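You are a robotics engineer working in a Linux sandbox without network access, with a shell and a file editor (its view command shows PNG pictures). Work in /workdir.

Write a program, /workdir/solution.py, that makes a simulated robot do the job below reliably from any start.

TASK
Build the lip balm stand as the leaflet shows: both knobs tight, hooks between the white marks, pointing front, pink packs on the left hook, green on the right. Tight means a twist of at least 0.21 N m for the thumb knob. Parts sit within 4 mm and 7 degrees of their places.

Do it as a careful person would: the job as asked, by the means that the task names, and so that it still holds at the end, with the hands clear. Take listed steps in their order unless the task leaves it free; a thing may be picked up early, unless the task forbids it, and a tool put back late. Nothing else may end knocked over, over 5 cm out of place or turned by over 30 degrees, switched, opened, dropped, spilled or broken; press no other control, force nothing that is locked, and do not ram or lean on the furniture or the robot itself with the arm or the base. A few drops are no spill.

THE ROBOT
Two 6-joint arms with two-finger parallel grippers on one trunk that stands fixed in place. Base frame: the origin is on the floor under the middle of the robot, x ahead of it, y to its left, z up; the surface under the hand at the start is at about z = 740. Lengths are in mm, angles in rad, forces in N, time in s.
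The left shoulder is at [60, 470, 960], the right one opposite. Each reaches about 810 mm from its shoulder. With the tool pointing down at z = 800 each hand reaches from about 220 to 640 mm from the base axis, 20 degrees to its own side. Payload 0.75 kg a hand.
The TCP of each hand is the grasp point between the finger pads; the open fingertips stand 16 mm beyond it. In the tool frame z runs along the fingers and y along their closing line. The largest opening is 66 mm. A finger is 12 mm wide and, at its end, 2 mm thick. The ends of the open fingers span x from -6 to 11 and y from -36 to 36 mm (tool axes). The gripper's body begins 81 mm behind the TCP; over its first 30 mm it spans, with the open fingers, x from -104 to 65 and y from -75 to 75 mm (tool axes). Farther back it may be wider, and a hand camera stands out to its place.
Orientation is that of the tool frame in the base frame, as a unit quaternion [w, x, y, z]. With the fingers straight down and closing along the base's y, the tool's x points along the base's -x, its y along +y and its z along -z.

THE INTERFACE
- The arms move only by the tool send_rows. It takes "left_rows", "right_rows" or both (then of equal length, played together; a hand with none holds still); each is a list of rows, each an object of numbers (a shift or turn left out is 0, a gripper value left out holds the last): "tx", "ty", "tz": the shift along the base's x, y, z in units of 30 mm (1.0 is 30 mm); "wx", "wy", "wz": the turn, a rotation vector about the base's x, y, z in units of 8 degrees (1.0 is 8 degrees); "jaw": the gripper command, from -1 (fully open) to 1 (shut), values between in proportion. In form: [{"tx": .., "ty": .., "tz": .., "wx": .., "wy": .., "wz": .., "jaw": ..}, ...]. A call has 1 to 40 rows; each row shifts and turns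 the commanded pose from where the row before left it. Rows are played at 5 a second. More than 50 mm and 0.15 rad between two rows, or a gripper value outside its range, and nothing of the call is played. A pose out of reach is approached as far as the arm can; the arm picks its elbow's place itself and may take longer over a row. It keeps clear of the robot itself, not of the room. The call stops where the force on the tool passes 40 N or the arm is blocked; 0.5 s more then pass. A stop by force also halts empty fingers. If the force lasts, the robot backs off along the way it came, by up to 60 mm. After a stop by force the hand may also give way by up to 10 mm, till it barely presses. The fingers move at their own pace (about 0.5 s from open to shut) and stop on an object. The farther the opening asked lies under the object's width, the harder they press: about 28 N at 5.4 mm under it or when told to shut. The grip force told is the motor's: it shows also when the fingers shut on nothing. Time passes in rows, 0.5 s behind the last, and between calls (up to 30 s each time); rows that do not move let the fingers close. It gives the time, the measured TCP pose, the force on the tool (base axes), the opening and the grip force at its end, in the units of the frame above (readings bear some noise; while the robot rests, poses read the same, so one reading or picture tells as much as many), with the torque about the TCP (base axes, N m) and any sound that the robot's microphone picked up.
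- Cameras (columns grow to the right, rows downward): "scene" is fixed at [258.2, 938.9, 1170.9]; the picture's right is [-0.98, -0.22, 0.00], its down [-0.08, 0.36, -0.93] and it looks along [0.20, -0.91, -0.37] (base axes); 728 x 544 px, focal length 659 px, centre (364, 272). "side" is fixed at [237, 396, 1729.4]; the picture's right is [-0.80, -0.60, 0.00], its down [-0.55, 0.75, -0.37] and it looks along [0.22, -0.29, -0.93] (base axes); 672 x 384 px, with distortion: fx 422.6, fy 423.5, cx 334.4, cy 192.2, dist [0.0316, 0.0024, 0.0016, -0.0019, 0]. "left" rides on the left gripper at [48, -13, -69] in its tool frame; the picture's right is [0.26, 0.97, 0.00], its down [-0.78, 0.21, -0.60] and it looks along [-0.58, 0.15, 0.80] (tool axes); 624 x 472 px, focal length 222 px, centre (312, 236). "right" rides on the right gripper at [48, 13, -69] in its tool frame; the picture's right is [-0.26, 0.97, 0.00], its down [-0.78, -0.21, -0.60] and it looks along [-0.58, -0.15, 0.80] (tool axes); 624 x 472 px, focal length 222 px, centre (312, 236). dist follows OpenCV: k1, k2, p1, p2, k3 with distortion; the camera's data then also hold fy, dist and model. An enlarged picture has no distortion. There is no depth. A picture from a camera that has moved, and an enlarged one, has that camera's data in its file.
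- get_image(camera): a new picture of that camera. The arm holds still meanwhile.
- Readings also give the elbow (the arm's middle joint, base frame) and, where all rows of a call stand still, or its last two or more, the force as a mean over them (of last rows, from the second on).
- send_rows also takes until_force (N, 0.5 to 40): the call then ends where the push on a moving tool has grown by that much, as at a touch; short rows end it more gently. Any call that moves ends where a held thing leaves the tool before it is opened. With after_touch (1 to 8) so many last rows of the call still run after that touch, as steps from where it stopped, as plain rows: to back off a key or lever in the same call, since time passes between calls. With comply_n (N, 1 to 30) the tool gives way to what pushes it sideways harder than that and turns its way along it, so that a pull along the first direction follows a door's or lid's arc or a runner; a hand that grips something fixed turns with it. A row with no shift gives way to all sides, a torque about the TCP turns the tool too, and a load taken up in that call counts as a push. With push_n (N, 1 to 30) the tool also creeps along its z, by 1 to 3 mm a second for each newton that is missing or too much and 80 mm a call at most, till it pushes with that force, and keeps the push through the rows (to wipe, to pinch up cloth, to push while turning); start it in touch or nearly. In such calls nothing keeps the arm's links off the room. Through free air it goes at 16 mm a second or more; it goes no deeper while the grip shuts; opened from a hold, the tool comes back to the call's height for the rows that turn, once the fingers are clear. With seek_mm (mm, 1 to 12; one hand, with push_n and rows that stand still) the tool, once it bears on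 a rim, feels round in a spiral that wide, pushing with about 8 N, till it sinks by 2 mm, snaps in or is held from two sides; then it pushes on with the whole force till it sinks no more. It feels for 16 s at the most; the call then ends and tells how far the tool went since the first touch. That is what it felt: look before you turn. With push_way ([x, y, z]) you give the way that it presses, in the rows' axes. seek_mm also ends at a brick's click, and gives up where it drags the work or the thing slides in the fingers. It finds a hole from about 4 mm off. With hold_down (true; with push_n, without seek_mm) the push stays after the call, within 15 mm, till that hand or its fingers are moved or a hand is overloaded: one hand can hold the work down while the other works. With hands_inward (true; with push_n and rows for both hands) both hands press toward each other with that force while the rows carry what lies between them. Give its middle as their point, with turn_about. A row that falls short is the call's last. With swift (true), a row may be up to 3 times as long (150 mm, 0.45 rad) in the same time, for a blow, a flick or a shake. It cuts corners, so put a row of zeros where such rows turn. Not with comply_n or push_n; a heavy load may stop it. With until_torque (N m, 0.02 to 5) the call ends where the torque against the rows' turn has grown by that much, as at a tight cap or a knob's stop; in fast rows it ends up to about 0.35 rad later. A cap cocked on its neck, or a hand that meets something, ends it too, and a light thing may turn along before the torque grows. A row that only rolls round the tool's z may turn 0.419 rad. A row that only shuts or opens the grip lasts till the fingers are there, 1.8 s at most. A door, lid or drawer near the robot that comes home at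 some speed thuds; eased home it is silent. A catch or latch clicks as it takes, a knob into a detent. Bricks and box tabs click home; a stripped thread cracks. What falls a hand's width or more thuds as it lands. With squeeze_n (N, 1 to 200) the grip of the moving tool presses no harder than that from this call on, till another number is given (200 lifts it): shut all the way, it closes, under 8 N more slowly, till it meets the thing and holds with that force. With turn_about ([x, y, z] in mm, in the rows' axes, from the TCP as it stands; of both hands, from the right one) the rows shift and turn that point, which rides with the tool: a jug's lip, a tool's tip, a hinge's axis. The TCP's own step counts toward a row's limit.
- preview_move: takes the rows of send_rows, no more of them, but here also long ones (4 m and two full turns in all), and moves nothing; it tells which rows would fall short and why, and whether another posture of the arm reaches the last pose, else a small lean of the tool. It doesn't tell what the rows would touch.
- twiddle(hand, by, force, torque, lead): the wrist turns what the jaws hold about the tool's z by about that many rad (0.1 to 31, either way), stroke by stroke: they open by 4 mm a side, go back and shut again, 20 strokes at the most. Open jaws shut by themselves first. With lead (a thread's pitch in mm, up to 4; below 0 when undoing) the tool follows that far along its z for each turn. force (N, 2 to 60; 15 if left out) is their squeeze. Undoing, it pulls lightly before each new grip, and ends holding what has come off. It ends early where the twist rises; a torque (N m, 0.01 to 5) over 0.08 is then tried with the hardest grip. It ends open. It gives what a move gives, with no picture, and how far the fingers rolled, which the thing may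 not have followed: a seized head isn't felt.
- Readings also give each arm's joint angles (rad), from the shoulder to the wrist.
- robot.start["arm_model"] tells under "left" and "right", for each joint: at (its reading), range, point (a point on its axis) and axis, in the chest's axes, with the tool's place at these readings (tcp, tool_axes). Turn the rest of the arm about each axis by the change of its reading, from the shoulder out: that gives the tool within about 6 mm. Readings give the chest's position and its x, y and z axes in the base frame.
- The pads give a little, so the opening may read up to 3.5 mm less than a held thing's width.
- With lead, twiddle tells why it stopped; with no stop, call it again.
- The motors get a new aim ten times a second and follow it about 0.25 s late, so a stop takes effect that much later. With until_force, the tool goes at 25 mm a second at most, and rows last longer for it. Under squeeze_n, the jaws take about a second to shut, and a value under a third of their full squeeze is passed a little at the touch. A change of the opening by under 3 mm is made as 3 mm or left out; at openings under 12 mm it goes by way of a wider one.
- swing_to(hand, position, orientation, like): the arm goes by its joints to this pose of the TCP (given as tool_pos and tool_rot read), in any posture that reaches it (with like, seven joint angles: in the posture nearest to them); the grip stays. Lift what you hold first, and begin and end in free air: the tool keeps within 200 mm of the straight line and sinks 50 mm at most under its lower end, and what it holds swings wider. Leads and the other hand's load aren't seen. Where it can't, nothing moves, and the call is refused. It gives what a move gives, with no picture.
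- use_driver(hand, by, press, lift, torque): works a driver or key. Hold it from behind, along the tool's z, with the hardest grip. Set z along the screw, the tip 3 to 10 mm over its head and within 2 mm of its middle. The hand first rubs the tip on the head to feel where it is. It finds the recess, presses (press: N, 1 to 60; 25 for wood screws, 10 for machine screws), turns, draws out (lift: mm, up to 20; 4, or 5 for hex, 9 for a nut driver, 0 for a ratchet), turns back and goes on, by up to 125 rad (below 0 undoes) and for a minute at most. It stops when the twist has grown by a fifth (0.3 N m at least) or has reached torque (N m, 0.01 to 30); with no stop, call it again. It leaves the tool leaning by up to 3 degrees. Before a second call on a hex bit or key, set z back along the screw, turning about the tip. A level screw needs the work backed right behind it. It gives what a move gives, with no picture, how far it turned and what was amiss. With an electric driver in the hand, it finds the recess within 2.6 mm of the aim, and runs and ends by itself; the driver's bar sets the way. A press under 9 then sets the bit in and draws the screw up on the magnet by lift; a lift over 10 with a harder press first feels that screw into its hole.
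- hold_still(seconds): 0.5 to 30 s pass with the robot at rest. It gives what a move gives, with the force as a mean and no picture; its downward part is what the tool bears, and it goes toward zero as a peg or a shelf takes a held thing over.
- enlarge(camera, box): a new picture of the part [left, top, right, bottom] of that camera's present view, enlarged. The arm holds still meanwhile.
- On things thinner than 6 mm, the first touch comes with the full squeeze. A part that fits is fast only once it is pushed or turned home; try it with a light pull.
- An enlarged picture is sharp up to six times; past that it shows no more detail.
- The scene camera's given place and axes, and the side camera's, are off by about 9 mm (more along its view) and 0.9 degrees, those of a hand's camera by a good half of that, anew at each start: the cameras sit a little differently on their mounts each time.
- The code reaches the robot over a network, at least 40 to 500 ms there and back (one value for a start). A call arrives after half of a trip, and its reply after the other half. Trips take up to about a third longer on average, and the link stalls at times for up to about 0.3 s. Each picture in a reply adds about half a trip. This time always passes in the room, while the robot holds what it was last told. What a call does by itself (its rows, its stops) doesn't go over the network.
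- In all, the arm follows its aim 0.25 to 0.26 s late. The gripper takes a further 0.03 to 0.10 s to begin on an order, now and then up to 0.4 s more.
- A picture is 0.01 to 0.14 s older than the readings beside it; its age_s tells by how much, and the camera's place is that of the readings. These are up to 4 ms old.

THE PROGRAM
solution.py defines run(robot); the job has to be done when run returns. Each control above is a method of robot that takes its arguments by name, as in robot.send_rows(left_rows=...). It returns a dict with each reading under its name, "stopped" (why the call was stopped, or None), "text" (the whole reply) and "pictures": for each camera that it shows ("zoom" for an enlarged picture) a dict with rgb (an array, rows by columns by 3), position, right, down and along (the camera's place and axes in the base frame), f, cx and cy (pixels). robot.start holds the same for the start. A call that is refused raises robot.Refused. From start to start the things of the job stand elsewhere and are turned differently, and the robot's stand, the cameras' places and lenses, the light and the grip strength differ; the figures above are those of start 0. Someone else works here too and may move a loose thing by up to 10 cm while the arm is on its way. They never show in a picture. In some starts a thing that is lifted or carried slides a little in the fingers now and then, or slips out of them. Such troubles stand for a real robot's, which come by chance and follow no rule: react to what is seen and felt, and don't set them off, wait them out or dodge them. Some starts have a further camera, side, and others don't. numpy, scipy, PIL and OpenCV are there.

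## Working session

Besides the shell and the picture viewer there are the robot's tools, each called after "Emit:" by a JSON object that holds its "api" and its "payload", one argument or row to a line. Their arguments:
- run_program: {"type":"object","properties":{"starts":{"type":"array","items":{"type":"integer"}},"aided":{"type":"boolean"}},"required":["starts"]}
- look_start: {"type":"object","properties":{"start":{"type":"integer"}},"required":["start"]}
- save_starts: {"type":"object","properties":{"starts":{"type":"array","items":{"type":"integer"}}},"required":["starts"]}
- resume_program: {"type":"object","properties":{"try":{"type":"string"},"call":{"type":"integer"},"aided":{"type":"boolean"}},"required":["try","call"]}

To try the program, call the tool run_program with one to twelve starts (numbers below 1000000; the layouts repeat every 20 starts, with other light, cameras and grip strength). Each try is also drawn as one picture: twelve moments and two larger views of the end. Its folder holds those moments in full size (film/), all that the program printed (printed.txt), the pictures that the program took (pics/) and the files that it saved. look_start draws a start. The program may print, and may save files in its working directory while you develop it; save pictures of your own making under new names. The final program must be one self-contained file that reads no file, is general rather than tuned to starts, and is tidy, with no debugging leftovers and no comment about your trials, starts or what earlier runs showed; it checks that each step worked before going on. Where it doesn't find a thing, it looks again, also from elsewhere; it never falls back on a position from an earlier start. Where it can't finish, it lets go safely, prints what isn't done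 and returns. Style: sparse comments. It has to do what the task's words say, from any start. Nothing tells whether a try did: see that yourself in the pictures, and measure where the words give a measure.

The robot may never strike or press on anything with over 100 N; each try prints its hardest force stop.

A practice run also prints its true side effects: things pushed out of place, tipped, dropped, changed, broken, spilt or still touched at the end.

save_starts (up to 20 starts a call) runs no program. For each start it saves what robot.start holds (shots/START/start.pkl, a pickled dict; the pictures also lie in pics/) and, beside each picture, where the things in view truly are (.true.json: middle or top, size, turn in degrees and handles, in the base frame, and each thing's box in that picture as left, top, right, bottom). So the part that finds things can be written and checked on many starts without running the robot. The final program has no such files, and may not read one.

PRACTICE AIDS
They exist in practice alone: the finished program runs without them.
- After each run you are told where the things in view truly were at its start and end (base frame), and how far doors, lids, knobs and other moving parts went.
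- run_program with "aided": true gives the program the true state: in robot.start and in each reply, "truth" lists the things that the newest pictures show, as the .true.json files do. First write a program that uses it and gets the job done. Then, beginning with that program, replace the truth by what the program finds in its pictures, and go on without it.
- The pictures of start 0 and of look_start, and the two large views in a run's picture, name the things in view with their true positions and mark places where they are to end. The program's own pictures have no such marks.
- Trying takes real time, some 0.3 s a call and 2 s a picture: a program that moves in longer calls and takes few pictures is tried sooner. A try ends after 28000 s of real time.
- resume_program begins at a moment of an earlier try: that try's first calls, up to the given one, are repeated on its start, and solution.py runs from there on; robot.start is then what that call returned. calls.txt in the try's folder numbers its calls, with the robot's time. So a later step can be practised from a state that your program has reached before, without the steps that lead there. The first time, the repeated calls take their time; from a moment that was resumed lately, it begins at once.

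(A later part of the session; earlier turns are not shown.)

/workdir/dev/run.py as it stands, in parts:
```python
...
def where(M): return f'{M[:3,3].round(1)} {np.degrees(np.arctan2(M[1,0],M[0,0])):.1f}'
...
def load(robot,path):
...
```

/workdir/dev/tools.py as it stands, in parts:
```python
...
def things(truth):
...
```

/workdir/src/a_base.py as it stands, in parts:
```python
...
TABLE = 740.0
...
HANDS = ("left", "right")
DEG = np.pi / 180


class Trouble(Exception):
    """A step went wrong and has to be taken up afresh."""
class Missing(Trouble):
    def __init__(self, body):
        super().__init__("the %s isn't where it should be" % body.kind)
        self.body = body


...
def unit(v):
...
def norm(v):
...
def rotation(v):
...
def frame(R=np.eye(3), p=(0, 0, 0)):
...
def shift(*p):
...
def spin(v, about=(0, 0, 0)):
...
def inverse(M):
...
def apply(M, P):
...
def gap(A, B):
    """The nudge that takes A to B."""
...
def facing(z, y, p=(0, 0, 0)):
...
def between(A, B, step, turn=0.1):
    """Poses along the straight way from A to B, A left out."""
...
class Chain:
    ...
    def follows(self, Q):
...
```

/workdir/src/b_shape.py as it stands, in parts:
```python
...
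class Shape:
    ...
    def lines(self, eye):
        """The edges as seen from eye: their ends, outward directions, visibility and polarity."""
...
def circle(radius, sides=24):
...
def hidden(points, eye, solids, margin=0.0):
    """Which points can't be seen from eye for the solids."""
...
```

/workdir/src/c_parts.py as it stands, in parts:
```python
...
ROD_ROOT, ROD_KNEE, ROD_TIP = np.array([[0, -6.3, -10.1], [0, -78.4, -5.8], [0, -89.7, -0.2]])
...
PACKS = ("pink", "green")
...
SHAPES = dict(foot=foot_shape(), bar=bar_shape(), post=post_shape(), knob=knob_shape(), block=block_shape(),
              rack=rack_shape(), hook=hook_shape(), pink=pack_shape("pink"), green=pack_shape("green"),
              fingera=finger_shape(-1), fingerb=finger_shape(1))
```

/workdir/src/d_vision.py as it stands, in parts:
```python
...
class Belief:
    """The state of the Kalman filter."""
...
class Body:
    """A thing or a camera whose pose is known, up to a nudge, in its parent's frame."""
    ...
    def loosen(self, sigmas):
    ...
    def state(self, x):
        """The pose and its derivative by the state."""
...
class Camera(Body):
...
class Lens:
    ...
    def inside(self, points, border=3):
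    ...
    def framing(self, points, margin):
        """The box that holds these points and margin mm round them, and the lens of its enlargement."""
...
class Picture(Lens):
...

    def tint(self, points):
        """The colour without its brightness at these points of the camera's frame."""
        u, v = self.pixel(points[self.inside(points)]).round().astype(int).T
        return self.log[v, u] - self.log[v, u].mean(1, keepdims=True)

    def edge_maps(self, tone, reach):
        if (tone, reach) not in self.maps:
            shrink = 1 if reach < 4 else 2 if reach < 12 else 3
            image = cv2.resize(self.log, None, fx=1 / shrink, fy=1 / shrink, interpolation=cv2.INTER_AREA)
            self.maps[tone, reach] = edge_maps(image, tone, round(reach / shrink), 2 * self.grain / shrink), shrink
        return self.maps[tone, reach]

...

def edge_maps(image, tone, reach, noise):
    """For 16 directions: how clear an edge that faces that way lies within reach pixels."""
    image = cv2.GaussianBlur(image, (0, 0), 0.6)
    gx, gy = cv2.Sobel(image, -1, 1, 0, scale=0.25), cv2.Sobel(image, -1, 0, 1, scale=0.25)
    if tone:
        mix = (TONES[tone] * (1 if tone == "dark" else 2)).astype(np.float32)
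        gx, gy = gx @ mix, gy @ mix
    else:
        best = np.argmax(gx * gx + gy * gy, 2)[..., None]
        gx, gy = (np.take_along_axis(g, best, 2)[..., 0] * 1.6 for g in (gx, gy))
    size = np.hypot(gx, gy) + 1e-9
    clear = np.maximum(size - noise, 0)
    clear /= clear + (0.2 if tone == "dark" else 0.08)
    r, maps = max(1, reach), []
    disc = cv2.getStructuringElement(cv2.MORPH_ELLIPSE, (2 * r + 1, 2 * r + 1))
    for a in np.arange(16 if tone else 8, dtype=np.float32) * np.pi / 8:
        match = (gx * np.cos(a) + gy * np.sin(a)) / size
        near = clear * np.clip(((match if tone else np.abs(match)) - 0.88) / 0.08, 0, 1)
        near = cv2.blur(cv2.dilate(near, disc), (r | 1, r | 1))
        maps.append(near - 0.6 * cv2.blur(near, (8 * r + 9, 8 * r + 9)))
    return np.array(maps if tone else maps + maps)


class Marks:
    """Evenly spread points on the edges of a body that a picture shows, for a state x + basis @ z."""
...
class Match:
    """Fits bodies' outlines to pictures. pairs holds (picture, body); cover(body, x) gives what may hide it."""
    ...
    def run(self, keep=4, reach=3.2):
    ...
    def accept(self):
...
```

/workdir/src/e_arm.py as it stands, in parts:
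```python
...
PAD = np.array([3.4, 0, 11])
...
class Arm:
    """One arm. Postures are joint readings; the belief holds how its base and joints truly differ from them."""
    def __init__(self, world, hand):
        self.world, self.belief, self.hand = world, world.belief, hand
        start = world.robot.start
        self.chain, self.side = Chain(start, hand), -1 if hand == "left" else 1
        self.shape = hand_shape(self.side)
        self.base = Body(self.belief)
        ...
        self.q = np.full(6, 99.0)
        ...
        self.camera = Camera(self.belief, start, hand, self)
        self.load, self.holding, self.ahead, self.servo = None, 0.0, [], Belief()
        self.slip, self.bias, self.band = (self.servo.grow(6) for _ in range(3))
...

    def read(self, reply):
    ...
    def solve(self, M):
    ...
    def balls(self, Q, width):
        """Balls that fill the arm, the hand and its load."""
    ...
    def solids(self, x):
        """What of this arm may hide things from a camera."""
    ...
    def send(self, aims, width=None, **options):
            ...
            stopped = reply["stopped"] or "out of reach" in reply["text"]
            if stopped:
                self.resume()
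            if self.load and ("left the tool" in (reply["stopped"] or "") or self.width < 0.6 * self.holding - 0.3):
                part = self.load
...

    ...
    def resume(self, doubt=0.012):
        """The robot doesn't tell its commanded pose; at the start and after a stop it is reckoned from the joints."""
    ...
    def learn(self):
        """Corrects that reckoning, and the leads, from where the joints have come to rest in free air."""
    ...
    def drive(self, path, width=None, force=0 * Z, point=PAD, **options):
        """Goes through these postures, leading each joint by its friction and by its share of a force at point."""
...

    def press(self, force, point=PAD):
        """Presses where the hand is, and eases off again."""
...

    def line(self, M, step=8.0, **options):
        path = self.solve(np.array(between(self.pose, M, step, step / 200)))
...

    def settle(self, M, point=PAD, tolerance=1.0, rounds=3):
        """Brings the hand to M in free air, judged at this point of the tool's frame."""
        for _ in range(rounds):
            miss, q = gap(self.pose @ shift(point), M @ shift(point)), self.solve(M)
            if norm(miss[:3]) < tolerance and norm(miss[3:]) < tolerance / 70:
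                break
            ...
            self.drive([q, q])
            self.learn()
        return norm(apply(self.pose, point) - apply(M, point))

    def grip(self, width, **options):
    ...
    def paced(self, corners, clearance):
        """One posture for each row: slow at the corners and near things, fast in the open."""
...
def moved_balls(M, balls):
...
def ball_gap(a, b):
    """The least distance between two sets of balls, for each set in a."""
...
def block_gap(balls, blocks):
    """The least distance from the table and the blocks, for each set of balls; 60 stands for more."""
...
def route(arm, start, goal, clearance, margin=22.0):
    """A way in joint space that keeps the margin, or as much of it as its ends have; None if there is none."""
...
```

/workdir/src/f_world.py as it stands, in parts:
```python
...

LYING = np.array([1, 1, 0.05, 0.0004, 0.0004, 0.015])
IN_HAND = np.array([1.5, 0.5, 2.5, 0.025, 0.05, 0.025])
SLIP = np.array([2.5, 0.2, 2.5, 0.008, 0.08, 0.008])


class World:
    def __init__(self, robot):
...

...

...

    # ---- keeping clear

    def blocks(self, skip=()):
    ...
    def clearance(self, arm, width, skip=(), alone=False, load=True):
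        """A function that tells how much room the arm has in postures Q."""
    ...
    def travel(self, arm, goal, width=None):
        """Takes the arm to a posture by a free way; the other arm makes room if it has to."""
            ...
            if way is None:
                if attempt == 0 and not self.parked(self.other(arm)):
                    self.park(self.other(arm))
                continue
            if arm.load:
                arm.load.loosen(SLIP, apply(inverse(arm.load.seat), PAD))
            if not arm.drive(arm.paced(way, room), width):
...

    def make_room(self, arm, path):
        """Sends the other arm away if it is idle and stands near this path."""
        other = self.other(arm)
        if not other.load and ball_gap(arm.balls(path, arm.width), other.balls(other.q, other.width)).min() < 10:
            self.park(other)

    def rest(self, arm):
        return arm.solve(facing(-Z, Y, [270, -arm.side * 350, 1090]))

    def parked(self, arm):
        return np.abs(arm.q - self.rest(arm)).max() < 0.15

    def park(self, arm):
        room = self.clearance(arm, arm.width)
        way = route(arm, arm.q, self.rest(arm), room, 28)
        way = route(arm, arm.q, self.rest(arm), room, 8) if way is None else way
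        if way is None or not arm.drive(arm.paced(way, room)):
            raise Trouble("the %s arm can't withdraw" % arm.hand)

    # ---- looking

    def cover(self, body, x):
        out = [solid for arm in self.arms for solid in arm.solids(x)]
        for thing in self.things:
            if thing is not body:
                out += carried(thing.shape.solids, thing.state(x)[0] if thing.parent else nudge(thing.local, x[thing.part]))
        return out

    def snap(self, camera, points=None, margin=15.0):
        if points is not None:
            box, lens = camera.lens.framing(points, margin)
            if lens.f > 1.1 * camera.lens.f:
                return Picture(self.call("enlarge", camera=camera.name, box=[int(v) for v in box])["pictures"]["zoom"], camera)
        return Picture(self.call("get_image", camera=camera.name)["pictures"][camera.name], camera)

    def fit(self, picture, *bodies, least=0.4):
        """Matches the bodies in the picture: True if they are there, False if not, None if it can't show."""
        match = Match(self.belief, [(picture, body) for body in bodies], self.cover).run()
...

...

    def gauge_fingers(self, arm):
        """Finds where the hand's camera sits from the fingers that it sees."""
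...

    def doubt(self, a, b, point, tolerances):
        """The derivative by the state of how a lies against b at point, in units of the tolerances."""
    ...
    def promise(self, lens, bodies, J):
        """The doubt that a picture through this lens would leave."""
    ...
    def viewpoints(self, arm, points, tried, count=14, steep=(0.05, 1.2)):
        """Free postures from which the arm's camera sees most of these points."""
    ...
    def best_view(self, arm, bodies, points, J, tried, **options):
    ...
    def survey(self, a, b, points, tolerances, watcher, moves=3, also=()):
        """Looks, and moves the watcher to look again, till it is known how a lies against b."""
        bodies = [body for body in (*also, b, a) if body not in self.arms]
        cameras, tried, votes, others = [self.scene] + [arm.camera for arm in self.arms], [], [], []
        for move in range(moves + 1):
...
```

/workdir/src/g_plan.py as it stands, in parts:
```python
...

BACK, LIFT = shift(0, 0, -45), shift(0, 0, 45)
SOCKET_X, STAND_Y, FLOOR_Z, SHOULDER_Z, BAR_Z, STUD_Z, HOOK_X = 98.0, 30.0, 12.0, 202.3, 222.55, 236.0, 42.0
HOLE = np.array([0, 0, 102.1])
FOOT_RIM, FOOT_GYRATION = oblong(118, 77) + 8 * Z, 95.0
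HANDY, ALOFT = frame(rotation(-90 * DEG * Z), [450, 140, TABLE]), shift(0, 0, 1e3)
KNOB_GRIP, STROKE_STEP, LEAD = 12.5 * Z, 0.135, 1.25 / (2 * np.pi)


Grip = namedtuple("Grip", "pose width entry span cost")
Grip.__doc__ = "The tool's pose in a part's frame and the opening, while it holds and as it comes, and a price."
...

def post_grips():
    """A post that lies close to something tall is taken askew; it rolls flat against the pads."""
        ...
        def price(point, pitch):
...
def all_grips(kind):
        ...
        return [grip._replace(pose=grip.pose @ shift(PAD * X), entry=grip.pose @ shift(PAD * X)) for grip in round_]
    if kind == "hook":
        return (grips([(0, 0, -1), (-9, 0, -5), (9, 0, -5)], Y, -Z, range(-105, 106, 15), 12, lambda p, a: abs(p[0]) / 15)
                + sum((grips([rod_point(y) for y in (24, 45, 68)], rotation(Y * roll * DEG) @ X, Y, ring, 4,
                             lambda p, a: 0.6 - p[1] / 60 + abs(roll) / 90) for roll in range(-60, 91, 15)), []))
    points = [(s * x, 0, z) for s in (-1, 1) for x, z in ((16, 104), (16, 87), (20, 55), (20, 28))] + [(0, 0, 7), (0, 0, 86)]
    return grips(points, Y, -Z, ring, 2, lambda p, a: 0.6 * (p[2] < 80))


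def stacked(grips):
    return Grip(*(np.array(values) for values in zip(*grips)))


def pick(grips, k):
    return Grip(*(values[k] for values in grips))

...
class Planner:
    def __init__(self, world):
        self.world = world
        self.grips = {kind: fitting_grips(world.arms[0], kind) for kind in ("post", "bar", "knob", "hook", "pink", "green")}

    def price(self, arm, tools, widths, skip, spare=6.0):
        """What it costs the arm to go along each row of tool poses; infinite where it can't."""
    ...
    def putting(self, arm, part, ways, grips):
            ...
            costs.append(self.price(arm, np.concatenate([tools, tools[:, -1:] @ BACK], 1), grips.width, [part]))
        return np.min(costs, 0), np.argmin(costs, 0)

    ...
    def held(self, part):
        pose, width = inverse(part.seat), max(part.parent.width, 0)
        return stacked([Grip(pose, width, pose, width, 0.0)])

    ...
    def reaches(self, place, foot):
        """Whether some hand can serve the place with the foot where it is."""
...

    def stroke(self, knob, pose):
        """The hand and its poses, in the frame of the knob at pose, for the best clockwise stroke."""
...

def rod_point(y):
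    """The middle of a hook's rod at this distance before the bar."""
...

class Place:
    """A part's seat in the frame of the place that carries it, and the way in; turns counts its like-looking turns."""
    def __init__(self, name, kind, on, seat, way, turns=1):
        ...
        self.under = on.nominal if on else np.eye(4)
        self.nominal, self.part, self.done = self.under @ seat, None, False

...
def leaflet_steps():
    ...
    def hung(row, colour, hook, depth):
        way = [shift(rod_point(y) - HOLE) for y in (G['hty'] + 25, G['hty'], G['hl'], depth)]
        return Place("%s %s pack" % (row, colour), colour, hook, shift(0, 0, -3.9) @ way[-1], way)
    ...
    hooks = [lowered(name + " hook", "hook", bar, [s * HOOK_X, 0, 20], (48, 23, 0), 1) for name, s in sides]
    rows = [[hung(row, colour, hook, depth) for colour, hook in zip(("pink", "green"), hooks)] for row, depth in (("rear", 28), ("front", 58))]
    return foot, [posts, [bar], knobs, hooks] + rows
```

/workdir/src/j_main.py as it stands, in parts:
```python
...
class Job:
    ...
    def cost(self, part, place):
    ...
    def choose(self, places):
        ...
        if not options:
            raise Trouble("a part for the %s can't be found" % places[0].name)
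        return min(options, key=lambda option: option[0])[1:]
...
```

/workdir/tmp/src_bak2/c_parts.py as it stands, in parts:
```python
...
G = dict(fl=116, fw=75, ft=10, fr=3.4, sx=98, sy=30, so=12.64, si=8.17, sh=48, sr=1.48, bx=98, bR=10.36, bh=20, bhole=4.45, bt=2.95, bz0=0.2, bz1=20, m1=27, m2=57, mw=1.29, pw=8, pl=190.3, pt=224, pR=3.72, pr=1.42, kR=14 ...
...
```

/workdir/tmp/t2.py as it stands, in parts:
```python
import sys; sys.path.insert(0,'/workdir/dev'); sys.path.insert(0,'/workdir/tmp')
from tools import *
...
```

```bash
cd /workdir; cat > dev/ed.py <<'E'
def sub(fn,a,b,n=1):
    fn='/workdir/src/'+fn if '/' not in fn else fn
    s=open(fn).read(); assert a in s,(fn,a); open(fn,'w').write(s.replace(a,b) if n==0 else s.replace(a,b,n))
def span(fn,a,b,new):
    """replace from the start of a up to (not including) b; b=None means the end"""
    fn='/workdir/src/'+fn if '/' not in fn else fn
    s=open(fn).read(); i=s.index(a); j=s.index(b,i+1) if b else len(s); open(fn,'w').write(s[:i]+new+s[j:])
E
python3 - <<'E'
import sys; sys.path.insert(0,'dev')
from ed import *
f='e_arm.py'
sub(f,'self.load, self.holding, self.ahead, self.servo = None, 0.0, [], Belief()','self.load, self.hold, self.ahead, self.servo = None, None, [], Belief()')
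span(f,'            if self.load and ("left the tool"','            if stopped:\n                return False','''            if self.load and ("left the tool" in (reply["stopped"] or "") or self.width < 0.45 * self.hold.width - 0.3):
                part, self.load = self.load, None
                part.place(None, part.pose, np.zeros(6))
                raise Missing(part, "has slipped out")
''')
span(f,'    def press(self','    def line(self','')
sub(f,'''        """Brings the hand to M in free air, judged at this point of the tool's frame."""
''','''        """Brings the hand to M in free air, judged at this point of the tool's frame."""
        if norm(gap(self.pose, M) * np.repeat([1, 100], 3)) > 7:
            self.line(M, 6)
''')
sub(f,'''            self.learn()
        return norm(apply(self.pose, point) - apply(M, point))
''','''            self.learn()
''')
sub('a_base.py','''    def __init__(self, body):
        super().__init__("the %s isn't where it should be" % body.kind)''','''    def __init__(self, body, how="isn't where it should be"):
        super().__init__("the %s %s" % (NAMES[body.kind], how))''')
sub('a_base.py','DEG = np.pi / 180\n','''DEG = np.pi / 180
NAMES = dict(rack="pump rack", foot="foot", block="parts block", bar="cross bar", knob="thumb knob", post="post",
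             hook="hook", pink="pink pack", green="green pack")
''')
f='f_world.py'
span(f,'class World:','    # ---- keeping clear','''TRUNK = shift(0, 0, TABLE), np.array([170, 800, 90])
UNSEEN = [(shift(0, 0, TABLE), np.array([900, 900, 145])), (shift(800, 0, TABLE), np.array([190, 900, 330])),
          (shift(500, 850, TABLE), np.array([300, 230, 230]))]


def outline(*bodies):
    return np.concatenate([apply(body.pose, body.shape.corners) for body in bodies])


def around(point, size):
    return point + size * CUBE


def tolerance(across, up, tilt, turn):
    return [across, across, up, tilt * DEG, tilt * DEG, turn * DEG]


class World:
    """The arms, the things that have been located and those that are lost."""

    def __init__(self, robot):
        self.robot, self.belief, self.things = robot, Belief(), []
        self.arms = [Arm(self, hand) for hand in HANDS]
        self.scene = Camera(self.belief, robot.start, "scene")
        self.fingers = [Body(self.belief, kind) for kind in ("fingera", "fingerb")]
        self.lost = [Body(self.belief, kind) for kind in NAMES for _ in range(1 + (kind in ("knob", "post", "hook", *PACKS)))]
        self.room, self.random = [TRUNK, *UNSEEN], np.random.default_rng(0)

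    def call(self, name, **arguments):
        try:
            reply = getattr(self.robot, name)(**arguments)
        except self.robot.Refused as refusal:
            for arm in self.arms:
                arm.resume()
            raise Trouble(str(refusal))
        if "left_joint angles" in reply:
            for arm in self.arms:
                arm.read(reply)
        return reply

    def other(self, arm):
        return self.arms[arm is self.arms[0]]

    def nearest(self, point):
        """The empty hand that is best placed to look at this point."""
        return min(self.arms, key=lambda arm: norm(arm.chain.shoulder - point) + 1e4 * bool(arm.load))

    def all(self, *kinds):
        return [body for body in self.things if body.kind in kinds]

    def members(self, body):
        """The body and all that it carries."""
        return [body] + [member for thing in self.things if thing.parent is body for member in self.members(thing)]

    def admit(self, body):
        self.lost.remove(body)
        self.things.append(body)

    def forget(self, body):
        """The foot and the block only ever slide, and take along what they carry."""
        for member in [body] if body.kind in ("foot", "block") else self.members(body):
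            self.things.remove(member)
            self.lost.append(member)

    def furnish(self):
        """Marks what is to be kept clear of: the leaning leaflets, the things beyond the rack and the shirts."""
        self.room = [TRUNK, *UNSEEN]
        if len(self.all("rack", "foot", "block")) == 3:
            rack = self.all("rack")[0].pose[:3, 3]
            leaflets = shift(rack[0] + 172, rack[1], TABLE) @ spin(30 * DEG * Y) @ shift(100, 0, 150)
            self.room = [TRUNK, (leaflets, np.array([100, 560, 170])), (shift(rack + 280 * Y), np.array([300, 220, 220])),
                         (shift(450, -680, TABLE), np.array([300, 250, 80]))]

''')
sub(f,'SLIP = np.array([2.5, 0.2, 2.5, 0.008, 0.08, 0.008])\n\n\n','SLIP = np.array([2.5, 0.2, 2.5, 0.008, 0.08, 0.008])\n')
sub(f,'''                if attempt == 0 and not self.parked(self.other(arm)):
                    self.park(self.other(arm))
''','''                self.park(self.other(arm))
''')
sub(f,'arm.load.loosen(SLIP, apply(inverse(arm.load.seat), PAD))','arm.load.loosen(SLIP)')
span(f,'    def make_room','    # ---- looking','''    def make_room(self, arm, path):
        """Sends the other arm away if it stands near this path."""
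        other = self.other(arm)
        if ball_gap(arm.balls(path, arm.width), other.balls(other.q, other.width)).min() < 10:
            self.park(other)

    def park(self, arm):
        """Takes an empty hand up and aside."""
        rest = arm.solve(facing(-Z, Y, [270, -arm.side * 350, 1090]))
        if arm.load or np.abs(arm.q - rest).max() < 0.15:
            return
        for margin in (28, 8, 8):
            room = self.clearance(arm, arm.width)
            way = route(arm, arm.q, rest, room, margin)
            if way is not None and arm.drive(arm.paced(way, room)):
                return
            self.shy(arm)
        raise Trouble("the %s arm can't withdraw" % arm.hand)

    def shy(self, arm):
        """Makes the short move that gains the most room."""
        ends = np.clip(arm.q + self.random.normal(0, 0.1, (200, 6)), arm.chain.low, arm.chain.high)
        ways = np.linspace(arm.q, ends, 9, axis=1)[:, 1:]
        room = self.clearance(arm, arm.width)(ways.reshape(-1, 6)).reshape(len(ways), -1)
        arm.drive(ways[np.argmax(np.minimum(room, 25).sum(1) + 20 * room.min(1))])

    def retreat(self, arm):
        """Draws the open hand back along its fingers, as far as the arm reaches."""
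        path = np.r_[[arm.q], arm.solve(np.array(between(arm.pose, arm.pose @ BACK, 7)))]
        reached = max([k for k in range(2, len(path) + 1) if arm.chain.follows(path[:k])], default=1)
        if reached > 1:
            self.make_room(arm, path[1:reached])
            arm.drive(path[1:reached])
        if reached < 5:
            self.shy(arm)

''')
span(f,'    def fit(self','    def gauge_fingers','''    def fit(self, picture, body):
        """Matches the body in the picture: True if it is there, False if not, None if the picture can't tell."""
        match, held = Match(self.belief, [(picture, body)], self.cover).run(), body.parent in self.arms
        if match.count < 14:
            return None
        for times, enough in ((2.5, 0.8 if held else 0.6), (6, 0.5)):
            if match.quality < enough:
                kept = self.belief.P.copy()
                body.loosen(np.minimum(times * (SLIP if held else body.sigmas), np.repeat([15, 0.25], 3)))
                wide = Match(self.belief, [(picture, body)], self.cover).run()
                if wide.quality > max(0.5, match.quality + 0.08) and wide.count >= max(14, 0.6 * match.count):
                    match = wide
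                else:
                    self.belief.P = kept
        if match.quality < 0.38:
            return False
        match.accept()
        return True

    def look(self, camera, bodies, points):
        picture = self.snap(camera, points)
        return {body: self.fit(picture, body) for body in bodies}

''')
span(f,'        cameras, tried, votes, others =',None,'''        cameras, tried, votes = [self.scene] + [arm.camera for arm in self.arms], [], {body: [] for body in bodies}

        def there(body):
            return 2 * votes[body].count(True) > max(0, votes[body].count(False) - 1)

        for move in range(moves + 1):
            J = self.doubt(a, b, points.mean(0), tolerances)
            while cameras:
                now = np.trace(J @ self.belief.P @ J.T)
                left = [self.promise(camera.lens.framing(points, 15)[1], bodies, J) for camera in cameras]
                if there(a) and (now < 1 or min(left) > 0.93 * now):
                    break
                camera = cameras.pop(int(np.argmin(left)))
                for body, seen in self.look(camera, bodies, points).items():
                    votes[body].append(seen)
                tried.append(camera.pose[:3, 3])
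            known = there(a) and np.trace(J @ self.belief.P @ J.T) < 1
            if move == moves or not watcher or known or votes[a].count(False) >= 4:
                break
            goal = self.best_view(watcher, bodies, points, J, tried)
            if goal is None:
                break
            self.travel(watcher, goal)
            cameras = [watcher.camera]
        if b in votes and not there(b) and votes[b].count(False) >= 2:
            raise Missing(b)
        if not there(a):
            raise Missing(a)
''')
sub(f,'LYING = np.array','BACK, LIFT = shift(0, 0, -45), shift(0, 0, 45)\nLYING = np.array')
sub(f,'''    def snap(self, camera, points=None, margin=15.0):
        if points is not None:
            box, lens = camera.lens.framing(points, margin)
            if lens.f > 1.1 * camera.lens.f:
                return Picture(self.call("enlarge", camera=camera.name, box=[int(v) for v in box])["pictures"]["zoom"], camera)
''','''    def snap(self, camera, points, margin=15.0):
        box, lens = camera.lens.framing(points, margin)
        if lens.f > 1.1 * camera.lens.f:
            return Picture(self.call("enlarge", camera=camera.name, box=[int(v) for v in box])["pictures"]["zoom"], camera)
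''')
span('d_vision.py','    def tint(self','    def edge_maps(self','')
E
cat > src/h_find.py <<'E'
from g_plan import *

# ---------------------------------------------------------------- finding things

CELL, WINDOW = 1.5, 180
TILES = np.array([[x, y, TABLE] for x in (360, 570) for y in (-330, -130, 70, 270, 450)] + [[465, 270, TABLE], [465, -130, TABLE]])
FLAT, FALLEN = np.array([5, 5, 0.1, 0.001, 0.001, 0.05]), np.array([5, 5, 5, 0.1, 0.1, 0.08])
ON_RAIL, IN_SLOT = np.array([3, 0.5, 0.5, 0.03, 0.01, 0.02]), np.array([1.5, 1.5, 1, 0.05, 0.02, 0.02])


def silhouette(shape, rest, count=90):
    """Points of the outline as seen from above, with the direction (0 to 15) in which each edge faces."""
    found = []
    for lean in circle(140, 4) + [30, 40, 400]:
        eye = apply(inverse(rest), lean)
        a, b, out, visible, polarity = shape.lines(eye)
        along, out = (b - a) @ rest[:3, :3].T, out @ rest[:3, :3].T
        lengths = np.sqrt(norm(along)) * shape.edges[:, 14] * visible * (polarity != 0) * (np.abs(unit(along)[:, 2]) < 0.5)
        at = np.interp(np.linspace(0.01, lengths.sum() - 0.01, count // 4), np.r_[0, np.cumsum(lengths)], np.arange(len(a) + 1))
        k, share = at.astype(int), at[:, None] % 1
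        points = a[k] + (b - a)[k] * share
        normal = np.cross(along[k], Z)
        normal *= np.sign((normal * out[k]).sum(1) * polarity[k])[:, None]
        shown = ~hidden(points, eye, shape.solids, -0.05)
        found.append(np.c_[apply(rest, points), np.arctan2(normal[:, 1], normal[:, 0]) * 8 / np.pi][shown])
    return np.concatenate(found)


class Plot:
    """A picture laid out flat on the table round a centre, less what is known to be there."""

    def __init__(self, world, picture, centre):
        self.picture, self.centre, self.maps, x = picture, centre, {}, world.belief.x
        camera = picture.camera.pose
        grid = np.mgrid[0:picture.size[1]:6, 0:picture.size[0]:6][::-1].transpose(1, 2, 0) + 2.5
        rays = np.dstack([(grid - picture.centre) / picture.f, np.ones(grid.shape[:2])]) @ camera[:3, :3].T
        ground = camera[:3, 3] + rays * (camera[2, 3] - TABLE) / np.maximum(-rays[..., 2:], 0.05)
        arms = [solid for arm in world.arms for solid in arm.solids(x)]
        covered = hidden(ground.reshape(-1, 3), camera[:3, 3], arms, 2).reshape(grid.shape[:2])
        self.open = cv2.resize(1 - covered.astype(np.float32), tuple(picture.size))
        for body in world.things:
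            for pixel in Marks(picture, body, world.cover(body, x), x, np.zeros((len(x), 0)), 2000).pixel:
                cv2.circle(self.open, tuple(map(int, pixel.round())), 4, 0, -1)

    def edges(self, tone, height):
        if (tone, height) not in self.maps:
            steps = np.arange(-WINDOW, WINDOW) * CELL
            points = self.centre + np.dstack([*np.meshgrid(steps, steps), np.full((len(steps),) * 2, height)])
            at = self.picture.pixel(apply(inverse(self.picture.camera.pose), points)).astype(np.float32)
            flat = cv2.remap(self.picture.log, at, None, cv2.INTER_LINEAR, borderMode=cv2.BORDER_REPLICATE)
            maps = edge_maps(flat, tone, 2, 2 * self.picture.grain, cv2.remap(self.open, at, None, cv2.INTER_LINEAR))
            self.maps[tone, height] = np.pad(maps[:, ::2, ::2], ((0, 0), (60, 60), (60, 60)))
        return self.maps[tone, height]

    def guesses(self, shape, rest, count):
        """The likeliest poses of the shape, resting in this way, with their scores."""
        marks, scores = silhouette(shape, rest), []
        turns = np.linspace(0, 2 * np.pi, 16 + int(norm(marks[:, :2]).max()), endpoint=False)
        for turn in turns:
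            cells, total = (apply(spin(turn * Z), marks[:, :3])[:, :2] / CELL / 2 + 60).round().astype(int), 0
            for (u, v), (height, way) in zip(cells, marks[:, 2:]):
                total = total + self.edges(shape.tone, 6 * round(height / 6))[round(way + turn * 8 / np.pi) % 16, v:v + WINDOW, u:u + WINDOW]
            scores.append(total / len(marks))
        best, turns, found = np.max(scores, 0), turns[np.argmax(scores, 0)], []
        for _ in range(count):
            v, u = np.unravel_index(best.argmax(), best.shape)
            place = shift(self.centre + CELL * np.array([2 * u - WINDOW, 2 * v - WINDOW, 0]))
            found.append((best[v, u], place @ spin(turns[v, u] * Z) @ rest))
            best[max(0, v - 4):v + 5, max(0, u - 4):u + 5] = -1
        return found


class Finder:
    def __init__(self, world):
        self.world, self.eyes = world, []

    def rate(self, picture, body, pose, sigmas):
        """How well the body fits near this pose, its pose then, and the match."""
        belief = self.world.belief
        body.place(None, pose, sigmas, body.shape.middle)
        match = Match(belief, [(picture, body)], self.world.cover).run(2)
        x = belief.x + match.basis @ match.z
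        pose, corners = body.state(x)[0], apply(inverse(picture.camera.state(x)[0]) @ body.state(x)[0], body.shape.balls[:, :3])
        shown = picture.inside(corners) & ~hidden(apply(pose, body.shape.balls[:, :3]), picture.camera.pose[:3, 3], self.world.cover(body, x))
        others = [(ALOFT @ thing.pose @ M, half) for thing in self.world.things if thing.parent not in self.world.members(body)
                  for M, half in thing.shape.blocks]
        free = block_gap(moved_balls(ALOFT @ pose, body.shape.balls * [1, 1, 1, 0]), others) > -1
        return match.quality * (match.count >= 25 and free) * min(1, shown.mean() / 0.7), pose, match

    def spot(self, plot, body, fallen):
        """Looks for a lost body in the plot, and once more closely at what might be it."""
        world, camera, sigmas = self.world, plot.picture.camera, FALLEN if fallen else FLAT
        guesses = [guess for rest in RESTS[body.kind][:None if fallen else 1] for guess in plot.guesses(body.shape, rest, 6)]
        rated = []
        for score, pose in sorted(guesses, key=lambda guess: -guess[0])[:8]:
            for turn in (0, np.pi)[:(score > 0.06) * (1 + (body.kind in ("foot", "block")))]:
                rated.append(self.rate(plot.picture, body, spin(turn * Z, apply(pose, body.shape.middle)) @ pose, sigmas)[:2])
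        rated = [entry for entry in sorted(rated, key=lambda entry: -entry[0])[:5] if entry[0] > 0.3]
        while rated:
            points = apply(rated[0][1], body.shape.corners)
            near = [norm(apply(pose, body.shape.middle) - points.mean(0)) < 45 for _, pose in rated]
            picture = world.snap(camera, points, 35)
            quality, pose, _ = max((self.rate(picture, body, pose, sigmas) for (_, pose), k in zip(rated, near) if k), key=lambda r: r[0])
            if quality > 0.55:
                self.rate(picture, body, pose, sigmas)[2].accept()
                world.admit(body)
                return True
            rated = [entry for entry, k in zip(rated, near) if not k]
        return False

    def scan(self, centre, kinds, fallen):
        """Looks down on the table round centre for lost things of these kinds."""
        world, points = self.world, centre + CUBE * [150, 150, 0]
        arm = world.nearest(centre)
        arm.grip(66)
        views = world.viewpoints(arm, points, self.eyes[-12:], 1, steep=(1.05, 1.55))
        if not len(views):
            return
        world.travel(arm, views[0])
        picture, plot, failed = world.snap(arm.camera, points, 40), None, []
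        self.eyes.append(arm.camera.pose[:3, 3])
        for body in world.all("foot", "block"):
            world.fit(picture, body)
        for body in sorted(world.lost, key=lambda body: list(NAMES).index(body.kind)):
            if body.kind in kinds and body.kind not in failed:
                plot = plot or Plot(world, picture, centre)
                if self.spot(plot, body, fallen and body.kind not in ("rack", "foot", "block")):
                    plot = None
                else:
                    failed.append(body.kind)
        world.furnish()

    def probe(self, body, parent, local, sigmas, pivot=0 * Z):
        """Looks whether a lost body is at this seat."""
        world = self.world
        body.place(parent, local, sigmas, pivot)
        world.admit(body)
        try:
            world.survey(body, parent, outline(body), tolerance(3, 3, 6, 6), world.nearest(body.pose[:3, 3]), 2)
        except Missing:
            world.forget(body)
        return body in world.things

    def search_block(self, block):
        """Looks for lost hooks on the block's rail and for lost packs in its slots."""
        world = self.world
        seats = [(shift(x, 120, 56), ON_RAIL, ["hook"]) for x in (-HOOK_X, HOOK_X)]
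        seats += [(shift(x, y, 3.5), IN_SLOT, PACKS[::1 if (x < 0) == (y < -90) else -1]) for y in (-122, -57) for x in (-HOOK_X, HOOK_X)]
        for seat, sigmas, kinds in seats:
            for kind in kinds:
                vacant = not any(thing.parent is block and norm(gap(thing.seat, seat)) < 20 for thing in world.things)
                for body in [body for body in world.lost if body.kind == kind and vacant][:1]:
                    self.probe(body, block, seat, sigmas)

    def take_stock(self, near=None):
        """Finds all that is lost, beginning near where it was last believed to be."""
        world, searched = self.world, False
        tiles = list(TILES[::-1]) if near is None else [near * [1, 1, 0] + TABLE * Z] * 2 + sorted(TILES, key=lambda t: norm(t - near))
        for turn, centre in enumerate(tiles * 2):
            if not searched and len(world.all("rack", "foot", "block")) == 3:
                self.search_block(world.all("block")[0])
                searched = True
            if not world.lost:
                return
            kinds = [kind for kind in NAMES if searched or kind not in ("hook", *PACKS)]
            self.scan(centre, kinds, near is not None or turn >= len(tiles))
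        if world.lost:
            raise Trouble("the %s can't be found" % NAMES[world.lost[0].kind])
E
python3 - <<'E'
import sys; sys.path.insert(0,'/workdir/dev')
from ed import *
sub('d_vision.py','def edge_maps(image, tone, reach, noise):','def edge_maps(image, tone, reach, noise, mask=1):')
sub('d_vision.py','    clear = np.maximum(size - noise, 0)\n','    clear = np.maximum(size - noise, 0) * mask\n')
f='g_plan.py'
span(f,'BACK, LIFT =','FOOT_RIM,','')
span(f,'Grip = namedtuple','def post_grips','''Grip = namedtuple("Grip", "pose width entry span cost loose")
Grip.__doc__ = """The tool's pose in a part's frame and the opening, while it holds and as it comes; a price, and a further
one for mounting the part with it."""


def grips(points, closing, approach, pitches, width, cost, loose=0.0):
    out = []
    for point, pitch, flip in itertools.product(points, pitches, (1, -1)):
        pose = facing(rotation(closing * pitch * DEG) @ approach, flip * closing, point) @ shift(-PAD)
        out.append(Grip(pose, width, pose, width, cost(np.array(point), abs(pitch)), loose))
    return out


''')
span(f,'    if kind == "hook":','def stacked','''    if kind == "hook":
        out = grips([(0, 0, -1), (-9, 0, -5), (9, 0, -5)], Y, -Z, range(-105, 106, 15), 12, lambda p, a: abs(p[0]) / 15)
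        for depth, roll in itertools.product((24, 45, 68), range(-90, 90, 15)):
            out += grips([rod_point(depth)], rotation(Y * roll * DEG) @ X, Y, ring, 4, lambda p, a: 0.6 + depth / 60 + abs(roll) / 90,
                         14 if depth < 30 else np.inf)
        return out
    points = [(s * x, 0, z) for s in (-1, 1) for x, z in ((16, 104), (16, 87), (20, 55), (20, 28))] + [(0, 0, 7), (0, 0, 86)]
    out = grips(points, Y, -Z, ring, 2, lambda p, a: 0.6 * (p[2] < 80))
    for side in (-1, 1):
        out += grips([(0, side * 8, z) for z in (35, 55)], X, -side * Y, range(-45, 46, 15), BLISTER, lambda p, a: 6 + a / 60, 4)
    return out


''')
sub(f,'KNOB_GRIP, STROKE_STEP, LEAD = 12.5 * Z, 0.135, 1.25 / (2 * np.pi)\n','''KNOB_GRIP, STROKE_STEP, LEAD, BLISTER = 12.5 * Z, 0.135, 1.25 / (2 * np.pi), 24


def resting(kind, *turns):
    """The poses in which a part, turned by these degrees about y and then x, lies on the plane z = 0."""
    shape, out = SHAPES[kind], []
    for about_y, about_x in turns:
        M = spin(about_x * DEG * X) @ spin(about_y * DEG * Y) @ shift(-shape.middle)
        out.append(shift(0, 0, -apply(M, shape.corners)[:, 2].min()) @ M)
    return out


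RESTS = {kind: resting(kind, *turns) for kind, turns in dict(
    rack=[(0, 0)], foot=[(0, 0)], block=[(0, 0)], post=[(0, 90)], bar=[(0, 0), (0, 90)], knob=[(0, 0), (0, 180), (0, 90)],
    hook=[(90, 6), (-90, 6), (0, 8), (180, 0)], pink=[(0, 90), (0, -90)], green=[(0, 90), (0, -90)]).items()}
''')
sub(f,'for kind in ("post", "bar", "knob", "hook", "pink", "green")}\n','''for kind in ("post", "bar", "knob", "hook", *PACKS)}

    def shun(self, kind, grip):
        """Makes a grip that has failed dearer, and those like it."""
        grips = self.grips[kind]
        grips.cost[np.abs((grips.entry - grip.entry) * [1, 1, 1, 0.01]).max((1, 2)) < 0.3] += 1.5
''')
sub(f,'return np.min(costs, 0), np.argmin(costs, 0)','return np.min(costs, 0) + grips.loose, np.argmin(costs, 0)')
sub(f,'return stacked([Grip(pose, width, pose, width, 0.0)])','return stacked([Grip(pose, width, pose, width, 0.0, part.parent.hold.loose)])')
span(f,'def rod_point(y):','class Place:','')
sub(f,"for y in (G['hty'] + 25, G['hty'], G['hl'], depth)]","for y in (25 - ROD_TIP[1], -ROD_TIP[1], -ROD_KNEE[1], depth)]")
sub(f,'zip(("pink", "green"), hooks)','zip(PACKS, hooks)')
sub(f,'self.nominal, self.part, self.done = self.under @ seat, None, False','self.nominal, self.part, self.done, self.corrections = self.under @ seat, None, False, 0')
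sub(f,'''    def stroke(self, knob, pose):''','''    def berth(self, part):
        """A pose just over a free spot of the table, lying if possible, where the hand can let go of the part."""
        world, poses, costs = self.world, [], []
        level = frame(part.pose[:3, :3]) @ shift(-part.shape.middle)
        level = shift(0, 0, -apply(level, part.shape.corners)[:, 2].min()) @ level
        x, rests = world.all("rack")[0].pose[0, 3], [rest @ spin(k * np.pi / 2 * Z * (part.kind == "post")) for rest in RESTS[part.kind] for k in range(4)]
        for rest in (rests + [level] * 4) * (600 // (len(rests) + 4)):
            at = world.random.uniform([x - 130, -420, TABLE + 1], [x + 100, 300, TABLE + 1])
            poses.append(shift(at) @ spin(world.random.uniform(0, 2 * np.pi) * Z) @ rest)
            costs.append(10.0 * (rest is level))
        poses, arm = np.array(poses), part.parent
        room = block_gap(moved_balls(ALOFT @ poses, part.shape.balls), [(ALOFT @ M, half) for M, half in world.blocks([part])])
        tools = poses @ inverse(part.seat)
        costs += self.price(arm, np.stack([LIFT @ tools, tools, tools @ BACK], 1), np.full(len(poses), arm.width), [part])
        costs += np.where(room > 8, 60 / np.maximum(room, 1), np.inf)
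        return poses[costs.argmin()] if np.isfinite(costs.min()) else None

    def stroke(self, knob, pose):''')
E
```

```text
(no output)
```

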